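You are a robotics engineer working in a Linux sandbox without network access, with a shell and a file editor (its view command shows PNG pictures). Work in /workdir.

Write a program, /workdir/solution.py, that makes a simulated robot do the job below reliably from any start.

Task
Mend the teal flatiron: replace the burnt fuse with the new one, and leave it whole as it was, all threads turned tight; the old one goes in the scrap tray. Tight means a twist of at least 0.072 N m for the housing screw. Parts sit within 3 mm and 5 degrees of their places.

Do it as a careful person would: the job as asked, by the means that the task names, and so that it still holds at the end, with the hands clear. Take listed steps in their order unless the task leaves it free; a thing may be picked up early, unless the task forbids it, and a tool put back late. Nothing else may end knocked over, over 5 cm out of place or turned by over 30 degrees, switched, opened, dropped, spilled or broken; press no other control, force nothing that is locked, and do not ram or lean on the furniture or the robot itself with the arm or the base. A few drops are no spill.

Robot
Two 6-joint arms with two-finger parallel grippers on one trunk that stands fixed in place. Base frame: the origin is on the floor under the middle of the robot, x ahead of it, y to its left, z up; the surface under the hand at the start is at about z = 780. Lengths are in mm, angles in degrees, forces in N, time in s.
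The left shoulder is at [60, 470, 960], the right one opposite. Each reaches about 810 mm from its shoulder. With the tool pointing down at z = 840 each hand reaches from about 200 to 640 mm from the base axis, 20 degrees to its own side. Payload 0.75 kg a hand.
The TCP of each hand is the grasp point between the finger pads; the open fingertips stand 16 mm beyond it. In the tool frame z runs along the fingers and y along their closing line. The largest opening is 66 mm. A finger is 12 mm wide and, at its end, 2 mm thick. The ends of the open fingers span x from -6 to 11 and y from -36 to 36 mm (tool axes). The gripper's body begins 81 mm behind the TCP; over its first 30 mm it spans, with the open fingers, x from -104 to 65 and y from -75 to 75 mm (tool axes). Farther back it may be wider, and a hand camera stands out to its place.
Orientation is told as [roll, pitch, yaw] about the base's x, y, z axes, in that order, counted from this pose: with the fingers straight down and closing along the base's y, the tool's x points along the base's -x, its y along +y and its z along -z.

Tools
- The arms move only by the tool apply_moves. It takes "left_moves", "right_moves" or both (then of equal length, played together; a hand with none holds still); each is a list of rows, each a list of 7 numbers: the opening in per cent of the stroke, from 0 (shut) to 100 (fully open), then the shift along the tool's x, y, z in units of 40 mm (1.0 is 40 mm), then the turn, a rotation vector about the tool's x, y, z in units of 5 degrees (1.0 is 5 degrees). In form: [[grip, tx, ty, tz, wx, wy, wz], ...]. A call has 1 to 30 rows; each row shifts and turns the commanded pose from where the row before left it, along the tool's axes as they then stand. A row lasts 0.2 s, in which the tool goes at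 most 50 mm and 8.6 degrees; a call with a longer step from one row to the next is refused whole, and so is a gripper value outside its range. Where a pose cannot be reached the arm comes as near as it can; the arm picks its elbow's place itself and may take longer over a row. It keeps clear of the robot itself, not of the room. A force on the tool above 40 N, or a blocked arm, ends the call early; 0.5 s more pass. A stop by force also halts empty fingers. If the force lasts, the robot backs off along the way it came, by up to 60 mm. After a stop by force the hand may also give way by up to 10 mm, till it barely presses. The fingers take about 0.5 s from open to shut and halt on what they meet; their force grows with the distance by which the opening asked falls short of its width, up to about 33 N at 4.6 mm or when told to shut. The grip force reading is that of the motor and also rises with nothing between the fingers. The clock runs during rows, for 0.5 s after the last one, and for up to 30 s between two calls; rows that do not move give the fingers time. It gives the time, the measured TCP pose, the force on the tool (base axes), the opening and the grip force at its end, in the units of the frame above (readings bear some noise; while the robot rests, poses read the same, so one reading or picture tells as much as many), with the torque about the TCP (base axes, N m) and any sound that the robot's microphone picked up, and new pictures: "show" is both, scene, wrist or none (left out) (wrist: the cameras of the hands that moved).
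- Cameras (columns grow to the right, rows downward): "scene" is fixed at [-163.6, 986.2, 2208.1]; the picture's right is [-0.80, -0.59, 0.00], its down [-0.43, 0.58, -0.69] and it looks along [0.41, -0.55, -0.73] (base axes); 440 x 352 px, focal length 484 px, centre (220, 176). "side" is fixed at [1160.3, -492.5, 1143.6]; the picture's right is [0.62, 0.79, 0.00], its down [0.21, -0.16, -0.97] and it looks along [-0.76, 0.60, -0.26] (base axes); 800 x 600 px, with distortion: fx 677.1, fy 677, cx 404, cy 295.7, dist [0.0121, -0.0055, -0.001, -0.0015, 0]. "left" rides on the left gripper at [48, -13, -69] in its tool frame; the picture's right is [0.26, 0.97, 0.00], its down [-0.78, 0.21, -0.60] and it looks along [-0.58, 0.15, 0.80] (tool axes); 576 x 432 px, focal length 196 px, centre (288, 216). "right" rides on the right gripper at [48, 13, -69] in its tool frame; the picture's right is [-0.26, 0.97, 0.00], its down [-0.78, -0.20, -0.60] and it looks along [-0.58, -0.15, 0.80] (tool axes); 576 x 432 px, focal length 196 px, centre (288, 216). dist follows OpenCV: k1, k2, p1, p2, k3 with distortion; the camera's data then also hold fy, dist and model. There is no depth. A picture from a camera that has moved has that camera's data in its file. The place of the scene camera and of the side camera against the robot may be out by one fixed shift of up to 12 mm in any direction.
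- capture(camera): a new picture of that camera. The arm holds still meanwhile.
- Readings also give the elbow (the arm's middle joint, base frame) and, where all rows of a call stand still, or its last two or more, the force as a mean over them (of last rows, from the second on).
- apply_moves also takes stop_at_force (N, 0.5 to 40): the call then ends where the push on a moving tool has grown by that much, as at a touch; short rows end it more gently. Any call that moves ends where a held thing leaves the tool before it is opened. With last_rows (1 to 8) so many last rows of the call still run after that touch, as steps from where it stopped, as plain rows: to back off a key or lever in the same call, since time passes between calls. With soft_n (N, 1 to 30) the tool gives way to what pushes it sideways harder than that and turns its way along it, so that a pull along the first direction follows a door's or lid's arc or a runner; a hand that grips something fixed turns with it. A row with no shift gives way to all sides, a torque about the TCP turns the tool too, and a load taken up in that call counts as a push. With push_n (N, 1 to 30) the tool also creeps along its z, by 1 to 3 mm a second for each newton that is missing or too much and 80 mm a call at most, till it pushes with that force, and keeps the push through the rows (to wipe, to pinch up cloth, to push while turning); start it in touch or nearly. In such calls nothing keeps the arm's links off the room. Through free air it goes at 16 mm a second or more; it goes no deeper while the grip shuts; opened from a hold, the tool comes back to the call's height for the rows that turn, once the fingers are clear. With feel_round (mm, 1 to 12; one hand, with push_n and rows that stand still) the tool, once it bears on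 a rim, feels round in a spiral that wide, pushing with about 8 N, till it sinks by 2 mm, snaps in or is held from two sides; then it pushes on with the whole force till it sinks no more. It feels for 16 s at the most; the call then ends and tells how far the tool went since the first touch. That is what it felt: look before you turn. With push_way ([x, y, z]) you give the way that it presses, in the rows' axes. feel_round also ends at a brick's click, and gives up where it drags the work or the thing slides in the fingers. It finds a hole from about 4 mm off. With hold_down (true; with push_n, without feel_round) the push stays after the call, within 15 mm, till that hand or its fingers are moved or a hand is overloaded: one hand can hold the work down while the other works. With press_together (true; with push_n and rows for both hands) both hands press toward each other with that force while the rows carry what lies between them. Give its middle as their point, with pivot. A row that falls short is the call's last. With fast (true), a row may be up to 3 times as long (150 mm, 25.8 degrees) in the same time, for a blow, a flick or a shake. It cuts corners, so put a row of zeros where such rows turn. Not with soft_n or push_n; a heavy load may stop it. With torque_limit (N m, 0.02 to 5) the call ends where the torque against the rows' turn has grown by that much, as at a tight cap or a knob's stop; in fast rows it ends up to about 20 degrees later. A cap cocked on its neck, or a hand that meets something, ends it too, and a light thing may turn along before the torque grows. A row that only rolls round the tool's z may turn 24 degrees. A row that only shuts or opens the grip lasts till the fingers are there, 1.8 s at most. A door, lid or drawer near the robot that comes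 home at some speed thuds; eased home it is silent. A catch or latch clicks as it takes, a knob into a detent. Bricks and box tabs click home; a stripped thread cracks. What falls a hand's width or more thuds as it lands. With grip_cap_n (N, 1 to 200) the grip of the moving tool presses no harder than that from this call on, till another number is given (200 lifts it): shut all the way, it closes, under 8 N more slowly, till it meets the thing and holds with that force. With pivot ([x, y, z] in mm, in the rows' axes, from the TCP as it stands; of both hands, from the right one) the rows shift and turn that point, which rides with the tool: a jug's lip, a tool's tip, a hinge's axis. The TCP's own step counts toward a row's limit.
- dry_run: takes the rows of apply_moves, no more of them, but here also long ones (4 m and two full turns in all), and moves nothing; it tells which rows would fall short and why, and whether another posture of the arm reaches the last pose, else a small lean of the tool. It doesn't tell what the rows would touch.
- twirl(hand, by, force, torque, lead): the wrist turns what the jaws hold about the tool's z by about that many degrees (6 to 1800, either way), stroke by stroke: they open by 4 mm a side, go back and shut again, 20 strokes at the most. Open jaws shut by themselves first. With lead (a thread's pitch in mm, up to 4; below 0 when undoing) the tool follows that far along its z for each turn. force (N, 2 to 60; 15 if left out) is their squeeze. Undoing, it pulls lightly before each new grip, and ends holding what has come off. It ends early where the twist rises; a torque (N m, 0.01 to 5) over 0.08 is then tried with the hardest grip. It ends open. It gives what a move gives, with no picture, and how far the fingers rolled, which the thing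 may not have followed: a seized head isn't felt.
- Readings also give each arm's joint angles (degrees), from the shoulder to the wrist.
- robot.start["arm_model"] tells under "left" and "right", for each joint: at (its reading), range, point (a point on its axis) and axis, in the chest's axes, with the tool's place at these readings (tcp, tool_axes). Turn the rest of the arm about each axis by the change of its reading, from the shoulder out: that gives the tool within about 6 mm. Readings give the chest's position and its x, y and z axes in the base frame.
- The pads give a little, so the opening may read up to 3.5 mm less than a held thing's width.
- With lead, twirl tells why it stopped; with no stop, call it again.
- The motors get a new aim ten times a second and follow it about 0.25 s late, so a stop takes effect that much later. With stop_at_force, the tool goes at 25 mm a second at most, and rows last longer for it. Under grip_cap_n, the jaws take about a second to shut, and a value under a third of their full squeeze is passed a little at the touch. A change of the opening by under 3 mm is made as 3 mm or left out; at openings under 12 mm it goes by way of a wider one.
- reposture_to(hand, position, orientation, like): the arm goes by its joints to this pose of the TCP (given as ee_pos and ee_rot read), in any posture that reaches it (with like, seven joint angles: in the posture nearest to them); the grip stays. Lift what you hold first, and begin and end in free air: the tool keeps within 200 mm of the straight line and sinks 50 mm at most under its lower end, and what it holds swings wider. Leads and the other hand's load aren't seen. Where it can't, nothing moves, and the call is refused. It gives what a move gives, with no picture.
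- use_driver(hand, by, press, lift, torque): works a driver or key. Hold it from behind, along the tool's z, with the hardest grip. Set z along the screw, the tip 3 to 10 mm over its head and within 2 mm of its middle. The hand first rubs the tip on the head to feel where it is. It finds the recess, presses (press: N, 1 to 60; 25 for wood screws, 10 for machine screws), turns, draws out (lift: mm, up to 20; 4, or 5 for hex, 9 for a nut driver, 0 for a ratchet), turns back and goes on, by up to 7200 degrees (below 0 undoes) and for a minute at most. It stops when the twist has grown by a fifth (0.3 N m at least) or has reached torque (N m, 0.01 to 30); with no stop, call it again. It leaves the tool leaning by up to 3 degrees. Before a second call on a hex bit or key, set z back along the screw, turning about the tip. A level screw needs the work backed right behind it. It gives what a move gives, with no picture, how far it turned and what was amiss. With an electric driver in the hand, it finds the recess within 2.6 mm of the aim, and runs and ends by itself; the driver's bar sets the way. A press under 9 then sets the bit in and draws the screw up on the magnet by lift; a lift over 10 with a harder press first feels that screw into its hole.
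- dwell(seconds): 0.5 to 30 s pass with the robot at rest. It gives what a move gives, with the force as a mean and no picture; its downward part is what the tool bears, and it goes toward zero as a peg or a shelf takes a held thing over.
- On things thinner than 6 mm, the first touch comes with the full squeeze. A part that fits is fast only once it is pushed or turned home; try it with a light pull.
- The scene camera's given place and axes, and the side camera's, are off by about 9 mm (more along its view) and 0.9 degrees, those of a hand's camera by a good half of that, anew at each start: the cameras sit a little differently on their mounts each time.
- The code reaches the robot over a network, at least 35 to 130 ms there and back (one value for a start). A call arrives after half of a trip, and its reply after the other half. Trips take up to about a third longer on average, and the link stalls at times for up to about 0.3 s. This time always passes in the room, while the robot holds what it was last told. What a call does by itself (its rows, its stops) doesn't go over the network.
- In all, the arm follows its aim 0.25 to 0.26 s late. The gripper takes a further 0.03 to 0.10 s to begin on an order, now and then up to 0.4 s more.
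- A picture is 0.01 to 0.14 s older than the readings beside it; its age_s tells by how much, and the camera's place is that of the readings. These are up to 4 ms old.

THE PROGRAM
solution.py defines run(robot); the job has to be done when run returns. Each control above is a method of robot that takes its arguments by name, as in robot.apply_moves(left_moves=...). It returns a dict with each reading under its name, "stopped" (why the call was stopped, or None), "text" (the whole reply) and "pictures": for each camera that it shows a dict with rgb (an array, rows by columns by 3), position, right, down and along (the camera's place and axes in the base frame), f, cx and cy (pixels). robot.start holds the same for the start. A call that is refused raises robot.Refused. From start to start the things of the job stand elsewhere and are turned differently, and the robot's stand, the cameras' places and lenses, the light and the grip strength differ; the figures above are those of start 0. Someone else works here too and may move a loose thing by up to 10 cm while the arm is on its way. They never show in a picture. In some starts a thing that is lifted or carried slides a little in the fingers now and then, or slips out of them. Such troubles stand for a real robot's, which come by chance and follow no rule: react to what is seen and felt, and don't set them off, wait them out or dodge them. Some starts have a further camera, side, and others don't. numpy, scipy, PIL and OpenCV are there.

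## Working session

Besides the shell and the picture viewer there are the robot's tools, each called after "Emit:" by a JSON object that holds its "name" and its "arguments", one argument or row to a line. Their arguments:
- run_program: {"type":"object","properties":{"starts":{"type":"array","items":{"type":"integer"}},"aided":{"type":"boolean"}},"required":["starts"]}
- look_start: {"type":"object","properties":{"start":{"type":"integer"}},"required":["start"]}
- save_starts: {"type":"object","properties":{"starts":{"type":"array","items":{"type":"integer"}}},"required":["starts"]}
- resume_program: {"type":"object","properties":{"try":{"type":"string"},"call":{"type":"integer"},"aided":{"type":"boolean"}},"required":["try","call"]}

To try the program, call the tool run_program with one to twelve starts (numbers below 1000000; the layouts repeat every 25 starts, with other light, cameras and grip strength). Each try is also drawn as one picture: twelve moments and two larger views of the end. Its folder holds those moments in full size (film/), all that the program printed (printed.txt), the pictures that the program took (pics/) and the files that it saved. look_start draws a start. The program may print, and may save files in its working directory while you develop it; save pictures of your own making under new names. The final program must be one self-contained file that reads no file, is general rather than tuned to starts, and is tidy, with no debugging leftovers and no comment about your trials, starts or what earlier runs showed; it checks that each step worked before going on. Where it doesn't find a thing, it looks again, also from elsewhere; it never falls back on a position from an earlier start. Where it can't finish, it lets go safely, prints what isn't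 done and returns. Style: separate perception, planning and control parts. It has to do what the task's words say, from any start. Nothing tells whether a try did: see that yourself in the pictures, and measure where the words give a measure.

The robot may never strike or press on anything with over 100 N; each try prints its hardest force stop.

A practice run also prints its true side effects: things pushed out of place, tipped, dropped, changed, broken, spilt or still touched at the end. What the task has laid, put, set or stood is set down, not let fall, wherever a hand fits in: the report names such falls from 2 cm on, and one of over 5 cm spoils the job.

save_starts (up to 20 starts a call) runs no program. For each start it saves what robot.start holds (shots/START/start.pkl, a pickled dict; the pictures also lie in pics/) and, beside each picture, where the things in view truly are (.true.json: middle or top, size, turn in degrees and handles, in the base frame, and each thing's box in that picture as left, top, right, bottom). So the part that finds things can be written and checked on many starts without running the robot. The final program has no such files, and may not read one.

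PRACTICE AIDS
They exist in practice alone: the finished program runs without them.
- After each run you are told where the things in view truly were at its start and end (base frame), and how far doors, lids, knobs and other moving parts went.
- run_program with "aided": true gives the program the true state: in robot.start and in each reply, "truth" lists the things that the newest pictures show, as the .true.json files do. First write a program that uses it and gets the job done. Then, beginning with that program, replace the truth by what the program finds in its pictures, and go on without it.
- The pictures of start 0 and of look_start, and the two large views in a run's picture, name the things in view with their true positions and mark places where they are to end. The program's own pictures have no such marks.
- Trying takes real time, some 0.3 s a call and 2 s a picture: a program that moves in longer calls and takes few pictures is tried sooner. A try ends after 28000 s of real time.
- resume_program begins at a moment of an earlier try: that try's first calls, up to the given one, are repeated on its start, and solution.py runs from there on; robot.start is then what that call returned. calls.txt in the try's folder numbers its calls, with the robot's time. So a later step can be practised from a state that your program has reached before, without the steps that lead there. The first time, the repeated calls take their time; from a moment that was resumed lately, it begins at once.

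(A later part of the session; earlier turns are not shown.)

```bash
cd /workdir; cat src/f_job.py
```

```text
class Job:
    """The steps of the repair."""

    TRIES = 5
    THREAD, STROKE_OPENING = 6.3, 13.5

    def __init__(self, robot):
        self.arms = [Arm(robot, side) for side in ("left", "right")]
        self.parts = iron_parts()
        whole = [SOLEPLATE, BURNT_FUSE, SKIRT, TANK, HOUSING, *HEADS.values(), NEEDLE, HEEL]
        self.bench = Bench(Thing(whole, frame((430, 60, 790)), "iron"))
        self.iron, self.tray = self.bench.iron, Thing([TRAY], np.eye(4), "scrap tray")
        self.planner = Planner(self.bench, self.arms)
        self.at_work = list(self.arms)
        self.held = self.grip = None
        self.turned = dict.fromkeys(SCREWS, 0.0)

    def steps(self):
        heel, housing, tank, skirt, old, new, needle = self.parts.values()
        return [
            ("find the iron, the new fuse and the scrap tray", self.survey),
            ("take the heel rest off", lambda: self.take_off(heel, [housing, tank, skirt])),
            ("undo the rear screw", lambda: self.undo("rear")),
            ("undo the nose screw", lambda: self.undo("nose")),
            ("free the needle", lambda: self.free_needle(needle)),
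            ("take the housing off", lambda: self.take_off(housing, [tank, skirt])),
            ("take the tank off", lambda: self.take_off(tank, [skirt])),
            ("take the skirt off", lambda: self.take_off(skirt, [])),
            ("put the burnt fuse in the scrap tray", lambda: self.scrap(old)),
            ("fit the new fuse", lambda: self.put_on(new)),
            ("put the skirt on", lambda: self.put_on(skirt)),
            ("put the tank on", lambda: self.put_on(tank)),
            ("put the housing on", lambda: self.put_on(housing)),
            ("turn the nose screw tight", lambda: self.do_up("nose")),
            ("turn the rear screw tight", lambda: self.do_up("rear")),
            ("push the needle home", lambda: self.seat_needle(needle)),
            ("put the heel rest on", lambda: self.put_on(heel))]

    def run(self):
        steps = self.steps()
        try:
            while steps:
                self.attempt(steps[0][1])
                steps.pop(0)
        except (Stuck, self.arms[0].robot.Refused) as trouble:
            print("Stopped:", trouble)
            print("Not done:", "; ".join(name for name, _ in steps))
        try:
            self.let_go()
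            self.use(None)
        except (Mishap, Stuck) as trouble:
            print("The hands are not at rest:", trouble)

    def attempt(self, step):
        for tries_left in range(self.TRIES)[::-1]:
            try:
                self.let_go()
                return step()
            except Mishap as mishap:
                if not tries_left:
                    raise Stuck(mishap)

    # Moving

    def use(self, arm):
        """Sends every other arm to rest."""
        for other in [other for other in self.at_work if other is not arm]:
            self.travel(other, rest_pose(other))
            self.at_work.remove(other)
        if arm and arm not in self.at_work:
            self.at_work.append(arm)

    def travel(self, arm, goal):
        carrying = self.held and self.grip.arm is arm
        path = self.planner.route(arm, goal, *((self.held, self.grip.pose) if carrying else ()))
        if path is None:
            raise Mishap("no clear way for the %s hand" % arm.side)
        self.check(arm, arm.follow(path))

    def check(self, arm, stopped=None):
        """Makes sure that a move went through and that what is carried is still there."""
        if self.held and self.grip.arm is arm:
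            self.held.pose = arm.pose @ inverse(self.grip.pose)
            if arm.gap < self.grip.hold.width - 4:
                self.lost()
        if stopped:
            arm.resync()
            raise Mishap(stopped)

    def lost(self):
        part, arm = self.held, self.grip.arm
        self.held = None
        part.pose = self.bench.laid(part, part.place, heading(part.pose))
        arm.resync()
        raise Mishap("the %s slipped from the fingers" % part.name)

    def back_off(self, arm, height=45):
        self.check(arm, arm.line(within_reach(arm, raised(arm.pose, height)), 12))

    # Looking

    def look(self, arm, pose=None):
        if pose is not None:
            self.use(arm)
            self.travel(arm, pose)
        view = arm.view()
        arm.gains = arm.gains * view.balance(self.bench.board, self.bench.others())
        self.bench.map.update(view, self.bench.others())
        return view

    def overviews(self, points):
        """Views from above of one point after another."""
        for point, turned in points:
            for arm in self.planner.nearest_first(point):
                pose = self.planner.overview(arm, point, turned=turned)
                if pose is not None:
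                    arm.opening = arm.STROKE
                    yield self.look(arm, pose)
                    break

    def search(self, thing, near, spread=70.0):
        """Looks for a thing round a place, and then farther and farther from it."""
        def wanted(places):
            return 1 / (1 + (np.linalg.norm(places - near, axis=1) / spread) ** 4)

        for arm, pose, point in itertools.islice(self.planner.lookouts(wanted, 170, self.at_work), 12):
            arm.opening = arm.STROKE
            view = self.look(arm, pose)
            guess = thing.at(self.bench.laid(thing, point, 0))
            found = candidates([view], guess, self.bench.board, self.bench.others(thing), 170, thing.headings)
            for score, pose in found[:2]:
                if score > max(0.35, 0.8 * found[0][0]) and self.inspect(thing, pose):
                    return
        raise Stuck("the %s is nowhere to be seen" % thing.name)

    def inspect(self, thing, pose):
        """Looks from close by whether a thing lies about at a pose."""
        known, thing.pose = thing.pose, pose
        for arm, pose in self.planner.close_ups(thing, self.at_work)[:1]:
            if self.bench.seek(thing, [self.look(arm, pose)], 25, thing.headings):
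                return True
        thing.pose = known
        return False

    def locate(self, thing, arm, tool, opening):
        """Looks at a thing from over the pose at which the hand is to work on it."""
        before, arm.opening = thing.pose, opening
        pose = self.planner.vantage(arm, thing, tool, opening)
        if pose is None:
            raise Mishap("no place to look from")
        view = self.look(arm, pose)
        if not (self.bench.confirm(thing, [view]) or self.bench.seek(thing, [view], 40, range(-24, 25, 8))):
            self.search(thing, thing.place)
            raise Mishap("the %s was not where it had been" % thing.name)
        if np.linalg.norm(thing.place - apply(before, thing.middle)) > 9 or abs(offset(before, thing.pose)[5]) > 7:
            raise Mishap("the %s has moved" % thing.name)

    def survey(self):
        for arm in self.arms:
            arm.resync()
        self.find_iron()
        views = [view for arm in self.at_work + [arm for arm in self.arms if arm not in self.at_work]
                 for view in self.calibrate(arm)]
        self.bench.map.bare[:] = False
        for view in views:
            self.bench.map.update(view, [self.iron])
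        self.bench.loose = []
        for thing in (self.tray, self.parts["new fuse"]):
            self.search(thing, apply(self.bench.board.pose, (-200, -50, 0)), 170)
            self.bench.loose.append(thing)

    def find_iron(self):
        for x, y in ((430, 90), (430, -90), (450, 300), (450, -300), (560, 120), (560, -120), (300, 0)):
            point = np.array([x, y, 800.0])
            arm = self.planner.nearest_first(point)[0]
            self.use(arm)
            self.iron.pose = self.bench.board.pose = frame((x, y, 790))
            for radius in (220, 70):
                pose = within_reach(arm, aimed(point, 270, 22, bearing(arm, point)))
                self.check(arm, arm.line(pose, 30))
                if not self.bench.seek(self.iron, [arm.view()], radius, spread=Bench.UNSURE):
                    break
                point = self.iron.place * (1, 1, 0) + (0, 0, 800)
                self.iron.pose = self.bench.laid(self.iron, point, heading(self.iron.pose))
            else:
                self.bench.board.pose = self.iron.pose
                return
        raise Stuck("the iron is nowhere to be seen")

    def calibrate(self, arm):
        """Learns an arm's errors from views of the iron, the board and its own fingers."""
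        first = not any(other.calibration.values.any() for other in self.arms)
        board, iron, views, found = self.bench.board, self.iron, [], []
        free = (15, 15, 8, 0.01, 0.01, 4) if first else (0.01,) * 6
        for k, pose in enumerate(self.planner.calibration_poses(arm, 8)):
            arm.opening = (66.0, 36.0, 66.0, 16.0)[k % 4]
            view, known = self.look(arm, pose), iron.pose
            if self.bench.seek(iron, [view], 50, (-6, 0, 6), Bench.UNSURE):
                views.append(view)
                found += self.bench.sighting(iron, [view], Bench.UNSURE, reaches=(3, 2)).outlines
                iron.pose = known
                calibrate(arm.calibration, [found], [], [iron], [free], 30)
                calibrate(arm.calibration, [found], [], [iron], [free], 3)
                board.pose = iron.pose if first else board.pose
        if len(views) < 5:
            raise Mishap("too few views of the iron")
        for reach, finger_reach in ((8, 14), (6, 10), (4, 6), (3, 4), (2, 3), (2, 2)):
            outlines = [[Outline(view, thing, [other] + view.fingers).search(reach) for view in views]
                        for thing, other in ((iron, board), (board, iron))]
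            fingers = [(Outline(view, view.fingers[k], [view.fingers[1 - k]]).search(finger_reach), k)
                       for view in views for k in (0, 1)]
            calibrate(arm.calibration, outlines, fingers, [iron, board], [free, free], 0.5 * finger_reach)
            if first:
                board.pose = raised(board.pose, iron.pose[2, 3] - board.pose[2, 3])
        if self.bench.sighting(iron, views, (0.01,) * 6, reaches=(2,)).quality < 0.6:
            raise Mishap("the views of the iron do not agree")
        return views

    # Taking and putting

    def pick(self, part, grip):
        """Grips a part where it lies or sits and lifts it clear."""
        arm, seated = grip.arm, part not in self.bench.loose
        self.close_on(self.iron if seated else part, grip)
        way = self.planner.way_out(part) if seated else self.planner.LIFT
        if seated:
            part.pose = self.iron.pose
            self.iron.shapes = [shape for shape in self.iron.shapes if shape not in part.shapes]
            self.bench.loose.append(part)
        self.held, self.grip = part, grip
        start = arm.pose
        for shift in way:
            self.check(arm, arm.line(shifted(start, shift), 4 if seated else 8))

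    def close_on(self, thing, grip):
        arm, hold = grip.arm, grip.hold
        self.locate(thing, arm, thing.pose @ grip.pose, hold.opening)
        self.check(arm, arm.line(raised(thing.pose @ grip.pose, 30)))
        self.check(arm, arm.line(raised(thing.pose @ grip.pose, 18), 6))
        self.recheck(arm, thing)
        tool = thing.pose @ grip.pose
        arm.settle(raised(tool, 18), (0.7, 0.7, 3))
        height, _ = arm.sink(tool, step=6)
        if height < 2.5:
            arm.settle(tool, (0.5, 0.5, 1.2), 4)
            arm.grip(0, 3)
            if abs(arm.gap - hold.width) < 2.5:
                return
            arm.grip(hold.opening)
        self.back_off(arm)
        raise Mishap("the fingers did not get hold")

    def weigh_up(self):
        """Measures how the held part lies in the fingers. Returns the view."""
        part, grip = self.held, self.grip
        self.check(grip.arm)
        view = self.look(grip.arm)
        closing = np.abs(grip.pose[:3, 1])
        spread = np.r_[3 - 2.3 * closing, 2 + 4 * closing]
        for scale, reaches in ((1, (8, 5, 3, 2)), (2.5, (20, 14, 9, 5, 3, 2))):
            seen = self.bench.sighting(part, [view], spread * scale, reaches=reaches, pivot=np.array(grip.hold.touch))
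            if seen.quality > 0.5:
                part.pose = seen.pose
                self.grip = grip._replace(pose=inverse(seen.pose) @ view.tool)
                break
        return view

    def release(self):
        """Opens the fingers, draws the hand up and leaves the part where the hand had it."""
        part, grip, arm = self.held, self.grip, self.grip.arm
        self.check(arm)
        self.held = None
        arm.grip(grip.hold.opening, 3)
        arm.shift((0, 0, 12), 0)
        arm.resync()
        self.back_off(arm, 33)

    def set_down(self, pose):
        """Stands the held part at a pose on the board or in the tray."""
        part, arm = self.held, self.grip.arm
        self.travel(arm, within_reach(arm, raised(pose, 48) @ self.grip.pose))
        self.weigh_up()
        tool = self.tool_for(pose)
        self.check(arm, arm.line(raised(tool, 16), 8))
        height, _ = arm.sink(tool, beyond=2.0, step=5, bearing=4)
        if height > 7:
            self.back_off(arm)
            raise Mishap("the spot for the %s is taken" % part.name)
        grip = self.grip
        self.release()
        part.pose = pose
        self.locate(part, arm, tool, grip.hold.opening)

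    def tool_for(self, pose):
        """The tool's pose that brings the held part to a pose, or to its place if the arm cannot turn it so."""
        tool = pose @ self.grip.pose
        if reachable(self.grip.arm, raised(tool, 15), 604):
            return tool
        touch = np.array(self.grip.hold.touch)
        return pose @ frame(touch) @ frame(rotation=self.grip.rotation) @ frame(-apply(inverse(self.grip.pose), touch))

    def let_go(self):
        """Stands what the hand still holds on the nearest free spot."""
        if self.held:
            part, grip = self.held, self.grip
            self.back_off(grip.arm, 20)
            spots = self.planner.spots(part, self.bench.others(part))
            for pose in sorted(spots, key=lambda spot: np.linalg.norm(offset(part.pose, spot))):
                if self.planner.can_hold(grip, part, pose, self.planner.LIFT, self.planner.obstacles(part)):
                    return self.set_down(pose)
            raise Stuck("no room to set the %s down" % part.name)

    def take_off(self, part, next_parts):
        if part in self.bench.loose:
            grip = self.any_grip(part)
            return self.locate(part, grip.arm, part.pose @ grip.pose, grip.hold.opening)
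        later = [self.parts["burnt fuse"], self.parts["new fuse"]]
        move = self.planner.parking([part] + next_parts, later)
        if move:
            list(self.overviews([(apply(move.pose, part.middle), 0)]))
            move = self.planner.parking([part] + next_parts, later)
        if not move:
            list(self.overviews([(apply(self.bench.board.pose, (x, -60, 0)), 0) for x in (-250, 0, 250)]))
            raise Mishap("no room for the " + part.name)
        self.pick(part, move.grip)
        self.set_down(move.pose)

    def any_grip(self, part):
        grips = self.planner.first_grips(part)
        if not grips:
            raise Stuck("the %s is out of reach" % part.name)
        return grips[0]

    def bring(self, part, goals, way):
        """Gets a part into a grip that reaches one of its goals, by way of the board if need be."""
        for _ in range(3):
            move, direct = self.planner.carry(part, goals, way)
            if move is None:
                raise Mishap("no grip takes the %s to its place" % part.name)
            self.pick(part, move.grip)
            if direct:
                return move.pose
            self.set_down(move.pose)
        raise Mishap("the %s does not get within reach" % part.name)

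    def scrap(self, fuse):
        for view in self.overviews([(self.tray.place, 0)]):
            if not self.bench.confirm(self.tray, [view], (8, 8, 0.7, 0.3, 0.3, 6)):
                self.search(self.tray, self.tray.place)
        floor = self.tray.pose[2, 3] + TRAY_FLOOR
        goals = [self.bench.laid(fuse, self.tray.place, heading(self.tray.pose) + yaw, floor) for yaw in range(0, 360, 30)]
        self.set_down(self.bring(fuse, goals, self.planner.LIFT))

    def put_on(self, part):
        way = self.planner.way_out(part)
        turned = inverse(self.iron.pose) @ self.bring(part, part.seats(self.iron.pose), way)
        arm = self.grip.arm
        self.travel(arm, shifted(self.iron.pose @ turned, way[-1] + (0, 0, 6)) @ self.grip.pose)
        for aside in spiral(13):
            view = self.weigh_up()
            seen = self.bench.sighting(self.iron, [view], (1.5, 1.5, 0.5, 0.2, 0.2, 1))
            if seen.quality > 0.55 and seen.count > 60:
                self.iron.pose = seen.pose
            tool = self.tool_for(shifted(self.iron.pose @ turned, aside))
            if self.insert(part, tool):
                break
            self.check(arm, arm.line(raised(tool, part.mouth + 8), 5))
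        else:
            raise Mishap("the %s does not go in" % part.name)
        opening = self.grip.hold.opening
        self.release()
        self.bench.loose.remove(part)
        self.iron.shapes += part.shapes
        self.locate(self.iron, arm, tool, opening)

    def insert(self, part, tool):
        """Lowers the held part into its seat. Returns whether it went home."""
        arm = self.grip.arm
        over = raised(tool, part.mouth + 5)
        self.check(arm, arm.line(over, 6))
        arm.settle(over, (0.4, 0.4, 2))
        arm.sounds = ""
        height, bears = arm.sink(tool, beyond=4.0, bearing=6)
        self.check(arm)
        if height > 3.5 or not bears:
            return False
        for force in (part.snap, part.snap + 6) if part.snap else ():
            if "snap" not in arm.sounds:
                arm.press(force)
        if part.snap and "snap" not in arm.sounds:
            arm.shift((0, 0, 6))
            arm.resync()
            return False
        return True

    # The needle

    def free_needle(self, needle):
        grip = self.any_grip(needle)
        arm = grip.arm
        self.close_on(self.iron, grip)
        tool = arm.pose
        arm.line(raised(tool, 8), 2)
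        arm.sink(raised(tool, 3))
        arm.grip(grip.hold.opening)
        self.back_off(arm)
        self.iron.shapes = [LOOSE_NEEDLE if shape is NEEDLE else shape for shape in self.iron.shapes]
        self.parts["housing"].shapes = [HOUSING, LOOSE_NEEDLE]

    def seat_needle(self, needle):
        self.iron.shapes = [NEEDLE if shape is LOOSE_NEEDLE else shape for shape in self.iron.shapes]
        grip = self.any_grip(needle)
        arm = grip.arm
        self.locate(self.iron, arm, self.iron.pose @ grip.pose, 20)
        top = apply(self.iron.pose, (NEEDLE_X, 0, NEEDLE.high[2]))
        tool = frame(top, (self.iron.pose @ grip.pose)[:3, :3]) @ frame((-PAD_X, 0, -TIP_Z))
        arm.opening = 6.0
        self.check(arm, arm.line(raised(tool, 14), 10))
        arm.settle(raised(tool, 14), (0.8, 0.8, 3))
        arm.sounds = ""
        height, _ = arm.sink(tool, beyond=4.0)
        for force in (needle.snap, needle.snap + 6, needle.snap + 12):
            if height < 6 and "snap" not in arm.sounds:
                arm.press(force)
        arm.shift((0, 0, 15), 0)
        arm.resync()
        self.back_off(arm, 30)
        if "snap" not in arm.sounds:
            raise Mishap("the needle does not snap home")

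    # The screws

    def stand_over(self, end):
        stance = self.planner.stance(end)
        if stance is None:
            raise Stuck("the %s screw is out of reach" % end)
        arm = stance.arm
        self.locate(self.iron, arm, stance_pose(stance, self.iron.pose, 0, 0), 22)
        for height in (24, 14):
            self.check(arm, arm.line(stance_pose(stance, self.iron.pose, height, 0), 12))
        self.recheck(arm, self.iron)
        return stance

    def recheck(self, arm, thing):
        if not self.bench.confirm(thing, [self.look(arm)], (2, 2, 1, 0.4, 0.4, 1.5)):
            self.back_off(arm, 25)
            raise Mishap("the %s is not where it was" % thing.name)

    def astray(self, stance, roll):
        """Whether the fingers stand too far from a screw's middle for a good grip."""
        error = offset(stance.arm.pose, stance_pose(stance, self.iron.pose, 0, roll))
        return np.linalg.norm(error[:2]) > 1.7 or np.linalg.norm(error[3:]) > 2.5

    def ready(self, stance, roll, bearing):
        """Brings the open fingers round the screw's head and lets them bear on the deck."""
        arm, tool = stance.arm, stance_pose(stance, self.iron.pose, 0, roll)
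        for _ in range(4):
            height = arm.pose[2, 3] - tool[2, 3]
            if height > 4 or self.astray(stance, roll):
                over = raised(tool, max(height, 4))
                self.check(arm, arm.line(over))
                arm.settle(over, (0.7, 0.7, 2.5), 4)
            height, bears = arm.sink(tool, beyond=6, step=2.5, bearing=bearing, free=0.0)
            if height > 3.3:
                break
            if bears and not self.astray(stance, roll):
                return
        self.back_off(arm, 25)
        raise Mishap("the fingers do not get round the %s screw" % stance.end)

    def turn_screw(self, stance, turns, swing, bearing):
        """Strokes until the fingers have made so many turns with the head between them; below zero undoes."""
        arm, sense, misses = stance.arm, np.sign(turns), 0
        goal = self.turned[stance.end] + turns
        arm.roll(swing * sense - turn_of(inverse(stance_pose(stance, self.iron.pose, 0, 0)) @ arm.pose)[2], rest=0)
        while sense * (goal - self.turned[stance.end]) > 0:
            self.ready(stance, swing * sense, bearing)
            for _ in range(4):
                stopped = arm.strokes(3, 2 * swing * sense, self.STROKE_OPENING)
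                if stopped or not 6 < arm.gap < 10:
                    misses += 1
                    break
                self.turned[stance.end] += sense * swing / 60
                if sense * (goal - self.turned[stance.end]) <= 0 or self.astray(stance, swing * sense):
                    break
            arm.grip(self.STROKE_OPENING, 1)
            if stopped:
                arm.resync()
            self.recheck(arm, self.iron)
            if misses > 6:
                self.back_off(arm, 25)
                raise Mishap("the fingers do not get the %s screw" % stance.end)

    def stands_out(self, stance, height):
        """Feels, from a touch on the deck, whether a screw's head reaches to a height over it."""
        arm = stance.arm
        tool = stance_pose(stance, self.iron.pose, 0, 0)
        over = raised(tool, arm.pose[2, 3] - tool[2, 3] + height)
        self.check(arm, arm.line(over))
        arm.settle(over, (0.8, 0.8, 0.6))
        arm.grip(0, 3)
        there = arm.gap > 4
        arm.grip(self.STROKE_OPENING)
        return there

    def resists(self, stance, limit=0.02):
        """Whether the screw holds against a stroke."""
        arm = stance.arm
        arm.roll(-24)
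        arm.grip(0, 3)
        stopped = arm.roll(24, torque_limit=limit)
        arm.grip(self.STROKE_OPENING)
        if stopped:
            arm.resync()
        return bool(stopped)

    def undo(self, end):
        stance = self.stand_over(end)
        self.iron.shapes = [shape for shape in self.iron.shapes if shape is not HEADS[end]]
        self.turn_screw(stance, -0.35, 12, 5)
        self.turn_screw(stance, min(-1.2 * self.THREAD - self.turned[end], -0.5), stance.swing, 3)
        out = self.stands_out(stance, 5.5)
        self.back_off(stance.arm, 25)
        if not out:
            self.turned[end] = -1.0
            raise Mishap("the %s screw has not come out" % end)
        self.turned[end] = -1.2 * self.THREAD

    def do_up(self, end):
        stance = self.stand_over(end)
        self.turn_screw(stance, 1.0, stance.swing, 3)
        self.resists(stance)
        self.turn_screw(stance, max(0.3 - self.turned[end], 0.5), stance.swing, 3)
        self.turn_screw(stance, 0.55, 12, 5)
        self.resists(stance)
        self.turn_screw(stance, 0.15, 12, 5)
        self.resists(stance, 0.035)
        out = self.stands_out(stance, 4.5)
        self.back_off(stance.arm, 25)
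        if out:
            self.turned[end] = -0.7 * self.THREAD
            raise Mishap("the %s screw has not gone in" % end)
        self.iron.shapes.append(HEADS[end])


def spiral(count):
    """Small shifts to try, the nearest first."""
    yield np.zeros(3)
    for k in range(count - 1):
        angle = 2.4 * k
        yield 0.75 * np.sqrt(k) * np.array([np.cos(angle), np.sin(angle), 0])


def run(robot):
    Job(robot).run()
```

```bash
cd /workdir; cat src/d_plan.py
```

```text
PAD_X, TIP_Z = 3.4, 16.7
TIP_CORNERS = box((-1.5, 8.4), (0,), (TIP_Z,))
FARTHEST = 596.0

# Where the pads go on a part: the point between them, how far past the TCP that lies, the headings
# that the tool's x may take, the width read when it is held and the opening to come with.
Hold = namedtuple("Hold", "touch depth headings width opening")
Grip = namedtuple("Grip", "arm pose hold lean rotation")
Move = namedtuple("Move", "grip pose")
Stance = namedtuple("Stance", "arm end lean toward swing")


class Part(Thing):
    """A part of the iron, and how it is handled.

    way_out: the shifts by which it leaves its seat. mouth: the height over the seat at which it first
    meets its guides. snap: the push that takes it home. turns: the turns at which it fits.
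    """

    def __init__(self, name, shapes, holds, way_out, mouth, snap=0, turns=(0,)):
        super().__init__(shapes, np.eye(4), name)
        self.holds, self.way_out = holds, np.array(way_out, float)
        self.mouth, self.snap, self.turns = mouth, snap, turns

    def seats(self, iron_pose):
        return [moved(iron_pose, self.middle, np.array([0, 0, 0, 0, 0, angle])) for angle in self.turns]


def iron_parts():
    fuse_holds = [Hold((FUSE_X, 0, 20.5), 13, (0, 180), 35.0, 48), Hold((FUSE_X, 0, 20.5), 13, (90, -90), 11.5, 27)]
    parts = [
        Part("heel rest", [HEEL], [Hold((np.mean(HEEL_FACES), 0, 96), 2, (90, -90), 13.5, 27)],
             [(0, 0, 25), (-12, 0, 40), (-20, 0, 66)], 20, snap=21),
        Part("housing", [HOUSING], [Hold((-17, 0, 123), 0, (0, 180), 29.5, 46)], [(0, 0, 54)], 42),
        Part("tank", [TANK], [Hold((-18, side * 32, 51.5), 10.5, (0, 180), 32.5, 45) for side in (1, -1)],
             [(0, 0, 40)], 15),
        Part("skirt", [SKIRT], [Hold((-18, 0, 38.5), 10.5, (0, 180), 27.3, 42)], [(0, 0, 62)], 32),
        Part("burnt fuse", [BURNT_FUSE], fuse_holds, [(0, 0, 30)], 3, turns=(0, 180)),
        Part("new fuse", [NEW_FUSE], fuse_holds, [(0, 0, 30)], 3, snap=17, turns=(0, 180)),
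        Part("needle", [NEEDLE], [Hold((NEEDLE_X, 0, 74), 10, (0, 30, -30), 21.5, 36)], [(0, 0, 25)], 3, snap=16)]
    return {part.name: part for part in parts}


def aimed(point, distance, lean, toward, roll=0.0):
    """The tool pointing at a point from a distance; it leans toward a heading, which its x takes too."""
    rotation = turn([0, 0, toward + 180]) @ TOOL_DOWN @ turn([0, -lean, 0]) @ turn([0, 0, roll])
    return frame(point, rotation) @ frame((0, 0, -distance))


def hand_of(tool, gap):
    return fingers_of(tool, gap) + [Thing([PALM], tool)]


def clearance(movers, obstacles, enough=40.0):
    """The least distance between two sets of things, below zero where they overlap."""
    least = enough
    for mover, obstacle in itertools.product(movers, obstacles):
        for one, other in ((mover, obstacle), (obstacle, mover)):
            points = apply(inverse(other.pose) @ one.pose, np.vstack([shape.skin for shape in one.shapes]))
            for shape in other.shapes:
                close = points[((points > shape.low - enough) & (points < shape.high + enough)).all(1)]
                for solid in shape.solids if len(close) else ():
                    least = min(least, (close @ solid.planes[:, :3].T + solid.planes[:, 3]).max(1).min())
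    return least


def reachable(arm, pose, farthest=FARTHEST):
    if not 230 < arm.calibration.stretch(pose) <= farthest:
        return False
    q = arm.calibration.joints(pose)
    return bool((q > arm.chain.low + 7).all() and (q < arm.chain.high - 7).all() and q[4] > 12)


def within_reach(arm, pose):
    """A pose drawn toward the shoulder as far as the arm needs."""
    inward = unit((arm.chain.shoulder - pose[:3, 3]) * (1, 1, 0))
    for _ in range(100):
        if arm.calibration.stretch(pose) <= FARTHEST:
            break
        pose = shifted(pose, 4 * inward)
    return pose


def bearing(arm, point):
    """The heading from a point to the arm's shoulder."""
    way = arm.chain.shoulder - point
    return np.degrees(np.arctan2(way[1], way[0]))


def rest_pose(arm):
    return aimed(arm.chain.shoulder * (1, 1.05, 1) + (250, 0, 120), 0, 0, 180)


def stance_pose(stance, iron_pose, height, roll):
    """The tool with its fingertips a height over the deck, round a screw's head.

    The head lies next to the axis of the roll, or the strokes would drag the iron. A leaning tool is
    turned so that the corner of the fingertips at that axis is the low one.
    """
    tool = aimed((0, 0, 0), 0, stance.lean, stance.toward, 180 * (stance.lean > 8))
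    spot = apply(tool, (1.0, 0, TIP_Z - 1.5))
    shift = SCREWS[stance.end] - spot[0], -spot[1], DECK + height - apply(tool, TIP_CORNERS)[:, 2].min()
    return iron_pose @ shifted(tool, shift) @ frame(rotation=turn([0, 0, roll]))


class Planner:
    """Chooses arms, grips, places and ways from what is known of the bench."""

    LEANS = (0, 8, 14, 20, 26, 32, -10, -20)
    LIFT = np.array([[0.0, 0.0, 50.0]])

    def __init__(self, bench, arms):
        self.bench, self.arms = bench, arms

    def obstacles(self, *left_out):
        return self.bench.others(*left_out) + [Thing([BACKDROP], self.bench.board.pose)]

    def overhead(self, *left_out):
        """What a travelling hand keeps clear of."""
        return self.obstacles(*left_out) + [Thing([ODDS_AND_ENDS], self.bench.board.pose)]

    def nearest_first(self, point):
        return sorted(self.arms, key=lambda arm: np.linalg.norm(point - arm.chain.shoulder))

    # Ways and viewpoints

    def route(self, arm, goal, held=None, grip_pose=None):
        """Joint angles along a clear way to a pose, or None."""
        obstacles, start = self.overhead(held), arm.pose

        def room(q):
            tool = arm.calibration.tool(q)
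            load = [held.at(tool @ inverse(grip_pose))] if held else []
            return clearance(hand_of(tool, max(arm.gap, arm.opening)) + load, obstacles, 22), tool[:3, 3]

        def straight(a, b):
            count = int(np.linalg.norm(offset(a, b)) / 22) + 1
            return [arm.calibration.joints(blend(a, b, (k + 1) / count)) for k in range(count)]

        def swung(a, b):
            first, last = arm.calibration.joints(a), arm.calibration.joints(b)
            count = int(max(np.abs(last - first).max() / 7, np.abs(last - first)[:3].max() / 3)) + 1
            return list(np.linspace(first, last, count + 1)[1:])

        ends = [room(arm.q), room(arm.calibration.joints(goal))]
        levels = [0, *(max(start[2, 3], goal[2, 3]) + np.array([0, 25, 50, 80, 120, 170]))]
        for (widening, most), inward, level in itertools.product(((0.15, 20), (0, 20), (0, 5)), (0, 60, 130), levels):
            over = [within_reach(arm, raised(pose, level - pose[2, 3])) if level else pose for pose in (start, goal)]
            middle = arm.calibration.tool(np.mean([arm.calibration.joints(pose) for pose in over], axis=0))
            middle = shifted(middle, inward * unit((arm.chain.shoulder - middle[:3, 3]) * (1, 1, 0)))
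            path = (straight(start, over[0]) + swung(over[0], middle) + swung(middle, over[1]) + straight(over[1], goal))
            if all(free >= min([most] + [end - 1.5 + widening * np.linalg.norm(place - at) for end, at in ends])
                   for free, place in map(room, path)):
                return path
        return None

    def overview(self, arm, point, distances=(240, 180, 300), turned=0):
        """A pose from which the arm's camera sees the surroundings of a point, or None."""
        for lean, distance in itertools.product((0, 15, 30, 45), distances):
            pose = aimed(point, distance, lean, bearing(arm, point) + turned)
            if reachable(arm, pose, 585) and clearance(hand_of(pose, 66), self.overhead()) > 30:
                return pose
        return None

    def shown(self, arm, thing, pose, opening):
        """The outline of a thing as the arm's camera would see it from a pose."""
        view = View(arm.picture, arm.calibration, arm.calibration.joints(pose), opening)
        return Outline(view, thing, self.bench.others(thing) + [self.bench.board] + view.fingers)

    def close_ups(self, thing, at_work):
        """Arms and poses for a close look at a thing, those that show most of it first."""
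        options = []
        for arm, turned in itertools.product(self.arms, (0, 70, -70)):
            pose = self.overview(arm, thing.place, (70 + thing.size / 2, 170, 240), turned)
            if pose is not None:
                worth = self.shown(arm, thing, pose, arm.STROKE).worth.sum()
                options.append((worth * (1.5 if arm in at_work else 1), arm, pose))
        return [option[1:] for option in sorted(options, key=lambda option: -option[0])]

    def lookouts(self, wanted, radius, at_work):
        """Overviews, each the one that shows most of the board's cells that are still wanted, with its aim."""
        board, options = self.bench.board, []
        places = apply(board.pose, self.bench.map.cells[::4, ::4].reshape(-1, 3))
        for x, y, turned, arm in itertools.product(range(-330, 331, 110), (-150, -50, 50), (0, 70, -70), self.arms):
            point = apply(board.pose, (x, y, 0))
            pose = self.overview(arm, point, turned=turned)
            if pose is not None:
                view = View(arm.picture, arm.calibration, arm.calibration.joints(pose), arm.STROKE)
                rays = unit(places - view.eye)
                shown = view.inside(view.project(places), 25) & (np.abs(places - point) < radius - 15).all(1)
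                shown &= cast(view.eye, rays, self.bench.others() + view.fingers)[3] < 0
                options.append((arm, pose, point, shown * rays[:, 2] ** 2))
        weights = wanted(places)
        while options:
            gains = [shown @ weights * (1.5 if arm in at_work else 1) for arm, _, _, shown in options]
            arm, pose, point, shown = options.pop(int(np.argmax(gains)))
            weights = weights * (1 - 0.95 * np.sqrt(shown))
            yield arm, pose, point

    def vantage(self, arm, thing, tool, opening):
        """Of some poses over a working pose, the one whose picture will tell a thing's place best."""
        best = None
        for rise in (45, 80, 120, 170):
            pose = within_reach(arm, raised(tool, rise))
            if reachable(arm, pose) and clearance(hand_of(pose, opening), self.obstacles()) > 4:
                outline = self.shown(arm, thing, pose, opening)
                doubt = outline.doubt(thing, Bench.LYING)
                cost = doubt[0] + doubt[1] + np.radians(doubt[5]) * thing.size / 3 + 0.002 * rise
                cost += len(outline.points) < thing.fewest_edges
                if best is None or cost < best[0]:
                    best = cost, pose

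    def calibration_poses(self, arm, count):
        """Views of the iron that between them tell the most of the arm's errors, in a short round."""
        calibration, options = arm.calibration, []
        steps = np.diag(calibration.SPREAD) * 0.01
        for x, distance, lean, aside, roll in itertools.product((-70, 50), (150, 240), (0, 20, 38), (-50, 0, 50),
                                                                (-85, 0, 85)):
            point = apply(self.bench.iron.pose, (x, 0, 55))
            pose = aimed(point, distance, lean, bearing(arm, point) + aside, roll)
            if reachable(arm, pose, 585) and clearance(hand_of(pose, 66), self.overhead(), 45) >= 45:
                q = calibration.joints(pose)
                change = [offset(calibration.camera(q), calibration.camera(q, calibration.values + s)) for s in steps]
                options.append((pose, q, np.transpose(change) / 0.01 / np.array([[1.0]] * 3 + [[0.3]] * 3)))
        covariance, chosen = np.eye(len(steps)), []
        while options and len(chosen) < count:
            gains = [np.linalg.slogdet(np.eye(6) + change @ covariance @ change.T)[1] for _, _, change in options]
            chosen.append(options.pop(int(np.argmax(gains))))
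            covariance = np.linalg.inv(np.linalg.inv(covariance) + chosen[-1][2].T @ chosen[-1][2])
        poses, q = [], arm.q
        while chosen:
            pose, q, _ = chosen.pop(int(np.argmin([np.abs(option[1] - q).max() for option in chosen])))
            poses.append(pose)
        return poses

    # Grips

    def can_hold(self, grip, part, pose, way, obstacles):
        """Whether the arm can hold a part by a grip where it lies, and along the shifts of a way."""
        tool = pose @ grip.pose
        if not all(reachable(grip.arm, shifted(tool, shift)) for shift in list(way[::-1]) + [np.zeros(3)]):
            return False
        *fingers, palm = hand_of(tool, grip.hold.opening)
        return (clearance(fingers, obstacles, 5) > -1 and clearance([palm], obstacles + [part.at(pose)], 10) > 5
                and apply(tool, PALM.corners)[:, 2].min() > self.bench.board.pose[2, 3] + 38)

    def way_out(self, part):
        return part.way_out @ self.bench.iron.pose[:3, :3].T

    def grips(self, part, pose, way, obstacles):
        """The grips that serve for a part at a pose, the most upright first."""
        arms = self.nearest_first(apply(pose, part.middle))
        for hold, lean, arm in itertools.product(part.holds, self.LEANS, arms):
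            for toward in hold.headings:
                tool = aimed(hold.touch, hold.depth, lean, toward) @ frame((-PAD_X, 0, 0))
                grip = Grip(arm, tool, hold, lean, tool[:3, :3])
                if self.can_hold(grip, part, pose, way, obstacles):
                    yield grip

    def without(self, part):
        """The obstacles to handling a part: all but itself and what sits on it in the iron."""
        iron, shapes = self.bench.iron, self.bench.iron.shapes
        below = shapes[:shapes.index(part.shapes[0])] if part.shapes[0] in shapes else shapes
        return [Thing(below, iron.pose)] + self.obstacles(iron, part)

    def first_grips(self, part):
        """The grips by which a part can be taken from where it is now."""
        seated = part not in self.bench.loose
        pose, way = (self.bench.iron.pose, self.way_out(part)) if seated else (part.pose, self.LIFT)
        grips = list(self.grips(part, pose, way, self.without(part)))
        return sorted(grips, key=lambda grip: self.LEANS.index(grip.lean) + 2.5 * (grip.hold.width < 12))

    def stance(self, end):
        """How to stand over a screw: as upright as reach and the handle allow, with the widest swing."""
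        iron = self.bench.iron
        outward = 0 if end == "nose" else 180
        obstacles = self.obstacles(iron) + [Thing([HANDLE, NEEDLE], iron.pose)]
        options = itertools.product((0, 3, 6, 12, 16, 18, 20, 23, 27, 31, 35), (22.5, 18, 14),
                                    (0, 12, -12, 22, -22, 32, -32, 40, -40, 50, -50))
        for lean, swing, aside in sorted(options, key=lambda o: o[0] - 0.9 * o[1] + 0.05 * abs(o[2])):
            for arm in self.nearest_first(apply(iron.pose, (SCREWS[end], 0, 0))):
                stance = Stance(arm, end, lean, outward + aside, min(swing, 30 - 0.4 * lean))
                poses = [stance_pose(stance, iron.pose, 0, side * stance.swing) for side in (1, -1)]
                if all(reachable(arm, raised(pose, 20)) and clearance(hand_of(pose, 14), obstacles, 10) > 4.3
                       for pose in poses):
                    return stance
        return None

    # Places

    def spots(self, part, taken, margin=11):
        """Poses at which a part can stand on the bare board, the snuggest first."""
        chart = self.bench.map
        free = chart.bare.copy()
        for thing in taken:
            free &= ~chart.covered(thing, 3)
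        centre = np.array(free.shape) // 2
        origin = apply(self.bench.board.pose, chart.cells[tuple(centre)])
        found, overhang = [], max(0.2 * (part.size - 225), -15)
        for yaw in heading(self.bench.board.pose) + np.arange(0, 360, 30):
            thing = part.at(self.bench.laid(part, origin, yaw))

            def count(cells, width, beyond):
                stamp = chart.covered(thing, width).astype(np.float32)
                padded = np.pad(cells.astype(np.float32), np.c_[centre, free.shape - centre - 1], constant_values=beyond)
                return cv2.matchTemplate(padded, stamp, cv2.TM_CCORR)

            fits = (count(~free, margin, 0) < 0.5) & (count(free & False, -overhang, 1) < 0.5)
            room = count(free, 50, 0)
            found += [(room[i, j], yaw, apply(self.bench.board.pose, chart.cells[i, j]))
                      for i, j in 2 * np.argwhere(fits[::2, ::2])]
        return [self.bench.laid(part, place, yaw) for _, yaw, place in sorted(found, key=lambda spot: spot[0])]

    def parking(self, parts, later=()):
        """A grip and a spot for the first of some parts, such that the others find room too; or None."""
        jobs = [(part, self.first_grips(part)) for part in parts]
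        hands = [thing for part in list(parts) + list(later) for grip in self.first_grips(part)[:1]
                 for thing in hand_of((part if part in self.bench.loose else self.bench.iron).pose @ grip.pose, 50)]
        order = sorted(range(len(jobs)), key=lambda k: -jobs[k][0].size)
        budget = [60]

        def arrange(moves, parked, used):
            if len(moves) == len(jobs):
                return moves
            part, grips = jobs[order[len(moves)]]
            budget[0] -= 1
            spots = self.spots(part, self.bench.others(part) + parked)
            obstacles = self.obstacles(part) + parked
            for grip in grips[:8]:
                tried = []
                for pose in spots:
                    if budget[0] < 0 or len(tried) == 3:
                        break
                    if (all(np.linalg.norm(offset(pose, other)) > 45 for other in tried)
                            and self.can_hold(grip, part, pose, self.LIFT, obstacles)
                            and clearance(used, [part.at(pose)], 20) > 12):
                        tried.append(pose)
                        plan = arrange(moves + [Move(grip, pose)], parked + [part.at(pose)],
                                       used + hand_of(pose @ grip.pose, 50))
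                        if plan:
                            return plan
            return None

        plan = arrange([], [], hands)
        if plan is None and len(parts) > 1:
            return self.parking(parts[:-1], later)
        return plan and plan[order.index(0)]

    def carry(self, part, goals, way):
        """The move that takes a part to one of some goals, or else to where another grip can take it on."""
        obstacles, grips = self.without(part), self.first_grips(part)
        for grip, goal in itertools.product(grips, goals):
            if self.can_hold(grip, part, goal, way, obstacles):
                return Move(grip, goal), True
        onward = sorted((grip for goal in goals[::max(len(goals) // 4, 1)]
                         for grip in self.grips(part, goal, way, obstacles)),
                        key=lambda grip: self.LEANS.index(grip.lean) + 2.5 * (grip.hold.width < 12))
        spots = self.spots(part, self.bench.others(part), 22)[::-1]
        obstacles = self.obstacles(part)
        for most in (2, 6, 40):
            for pose in spots:
                if any(self.can_hold(grip, part, pose, self.LIFT, obstacles) for grip in onward[:most]):
                    for grip in grips[:most]:
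                        if self.can_hold(grip, part, pose, self.LIFT, obstacles):
                            return Move(grip, pose), False
        return None, False
```

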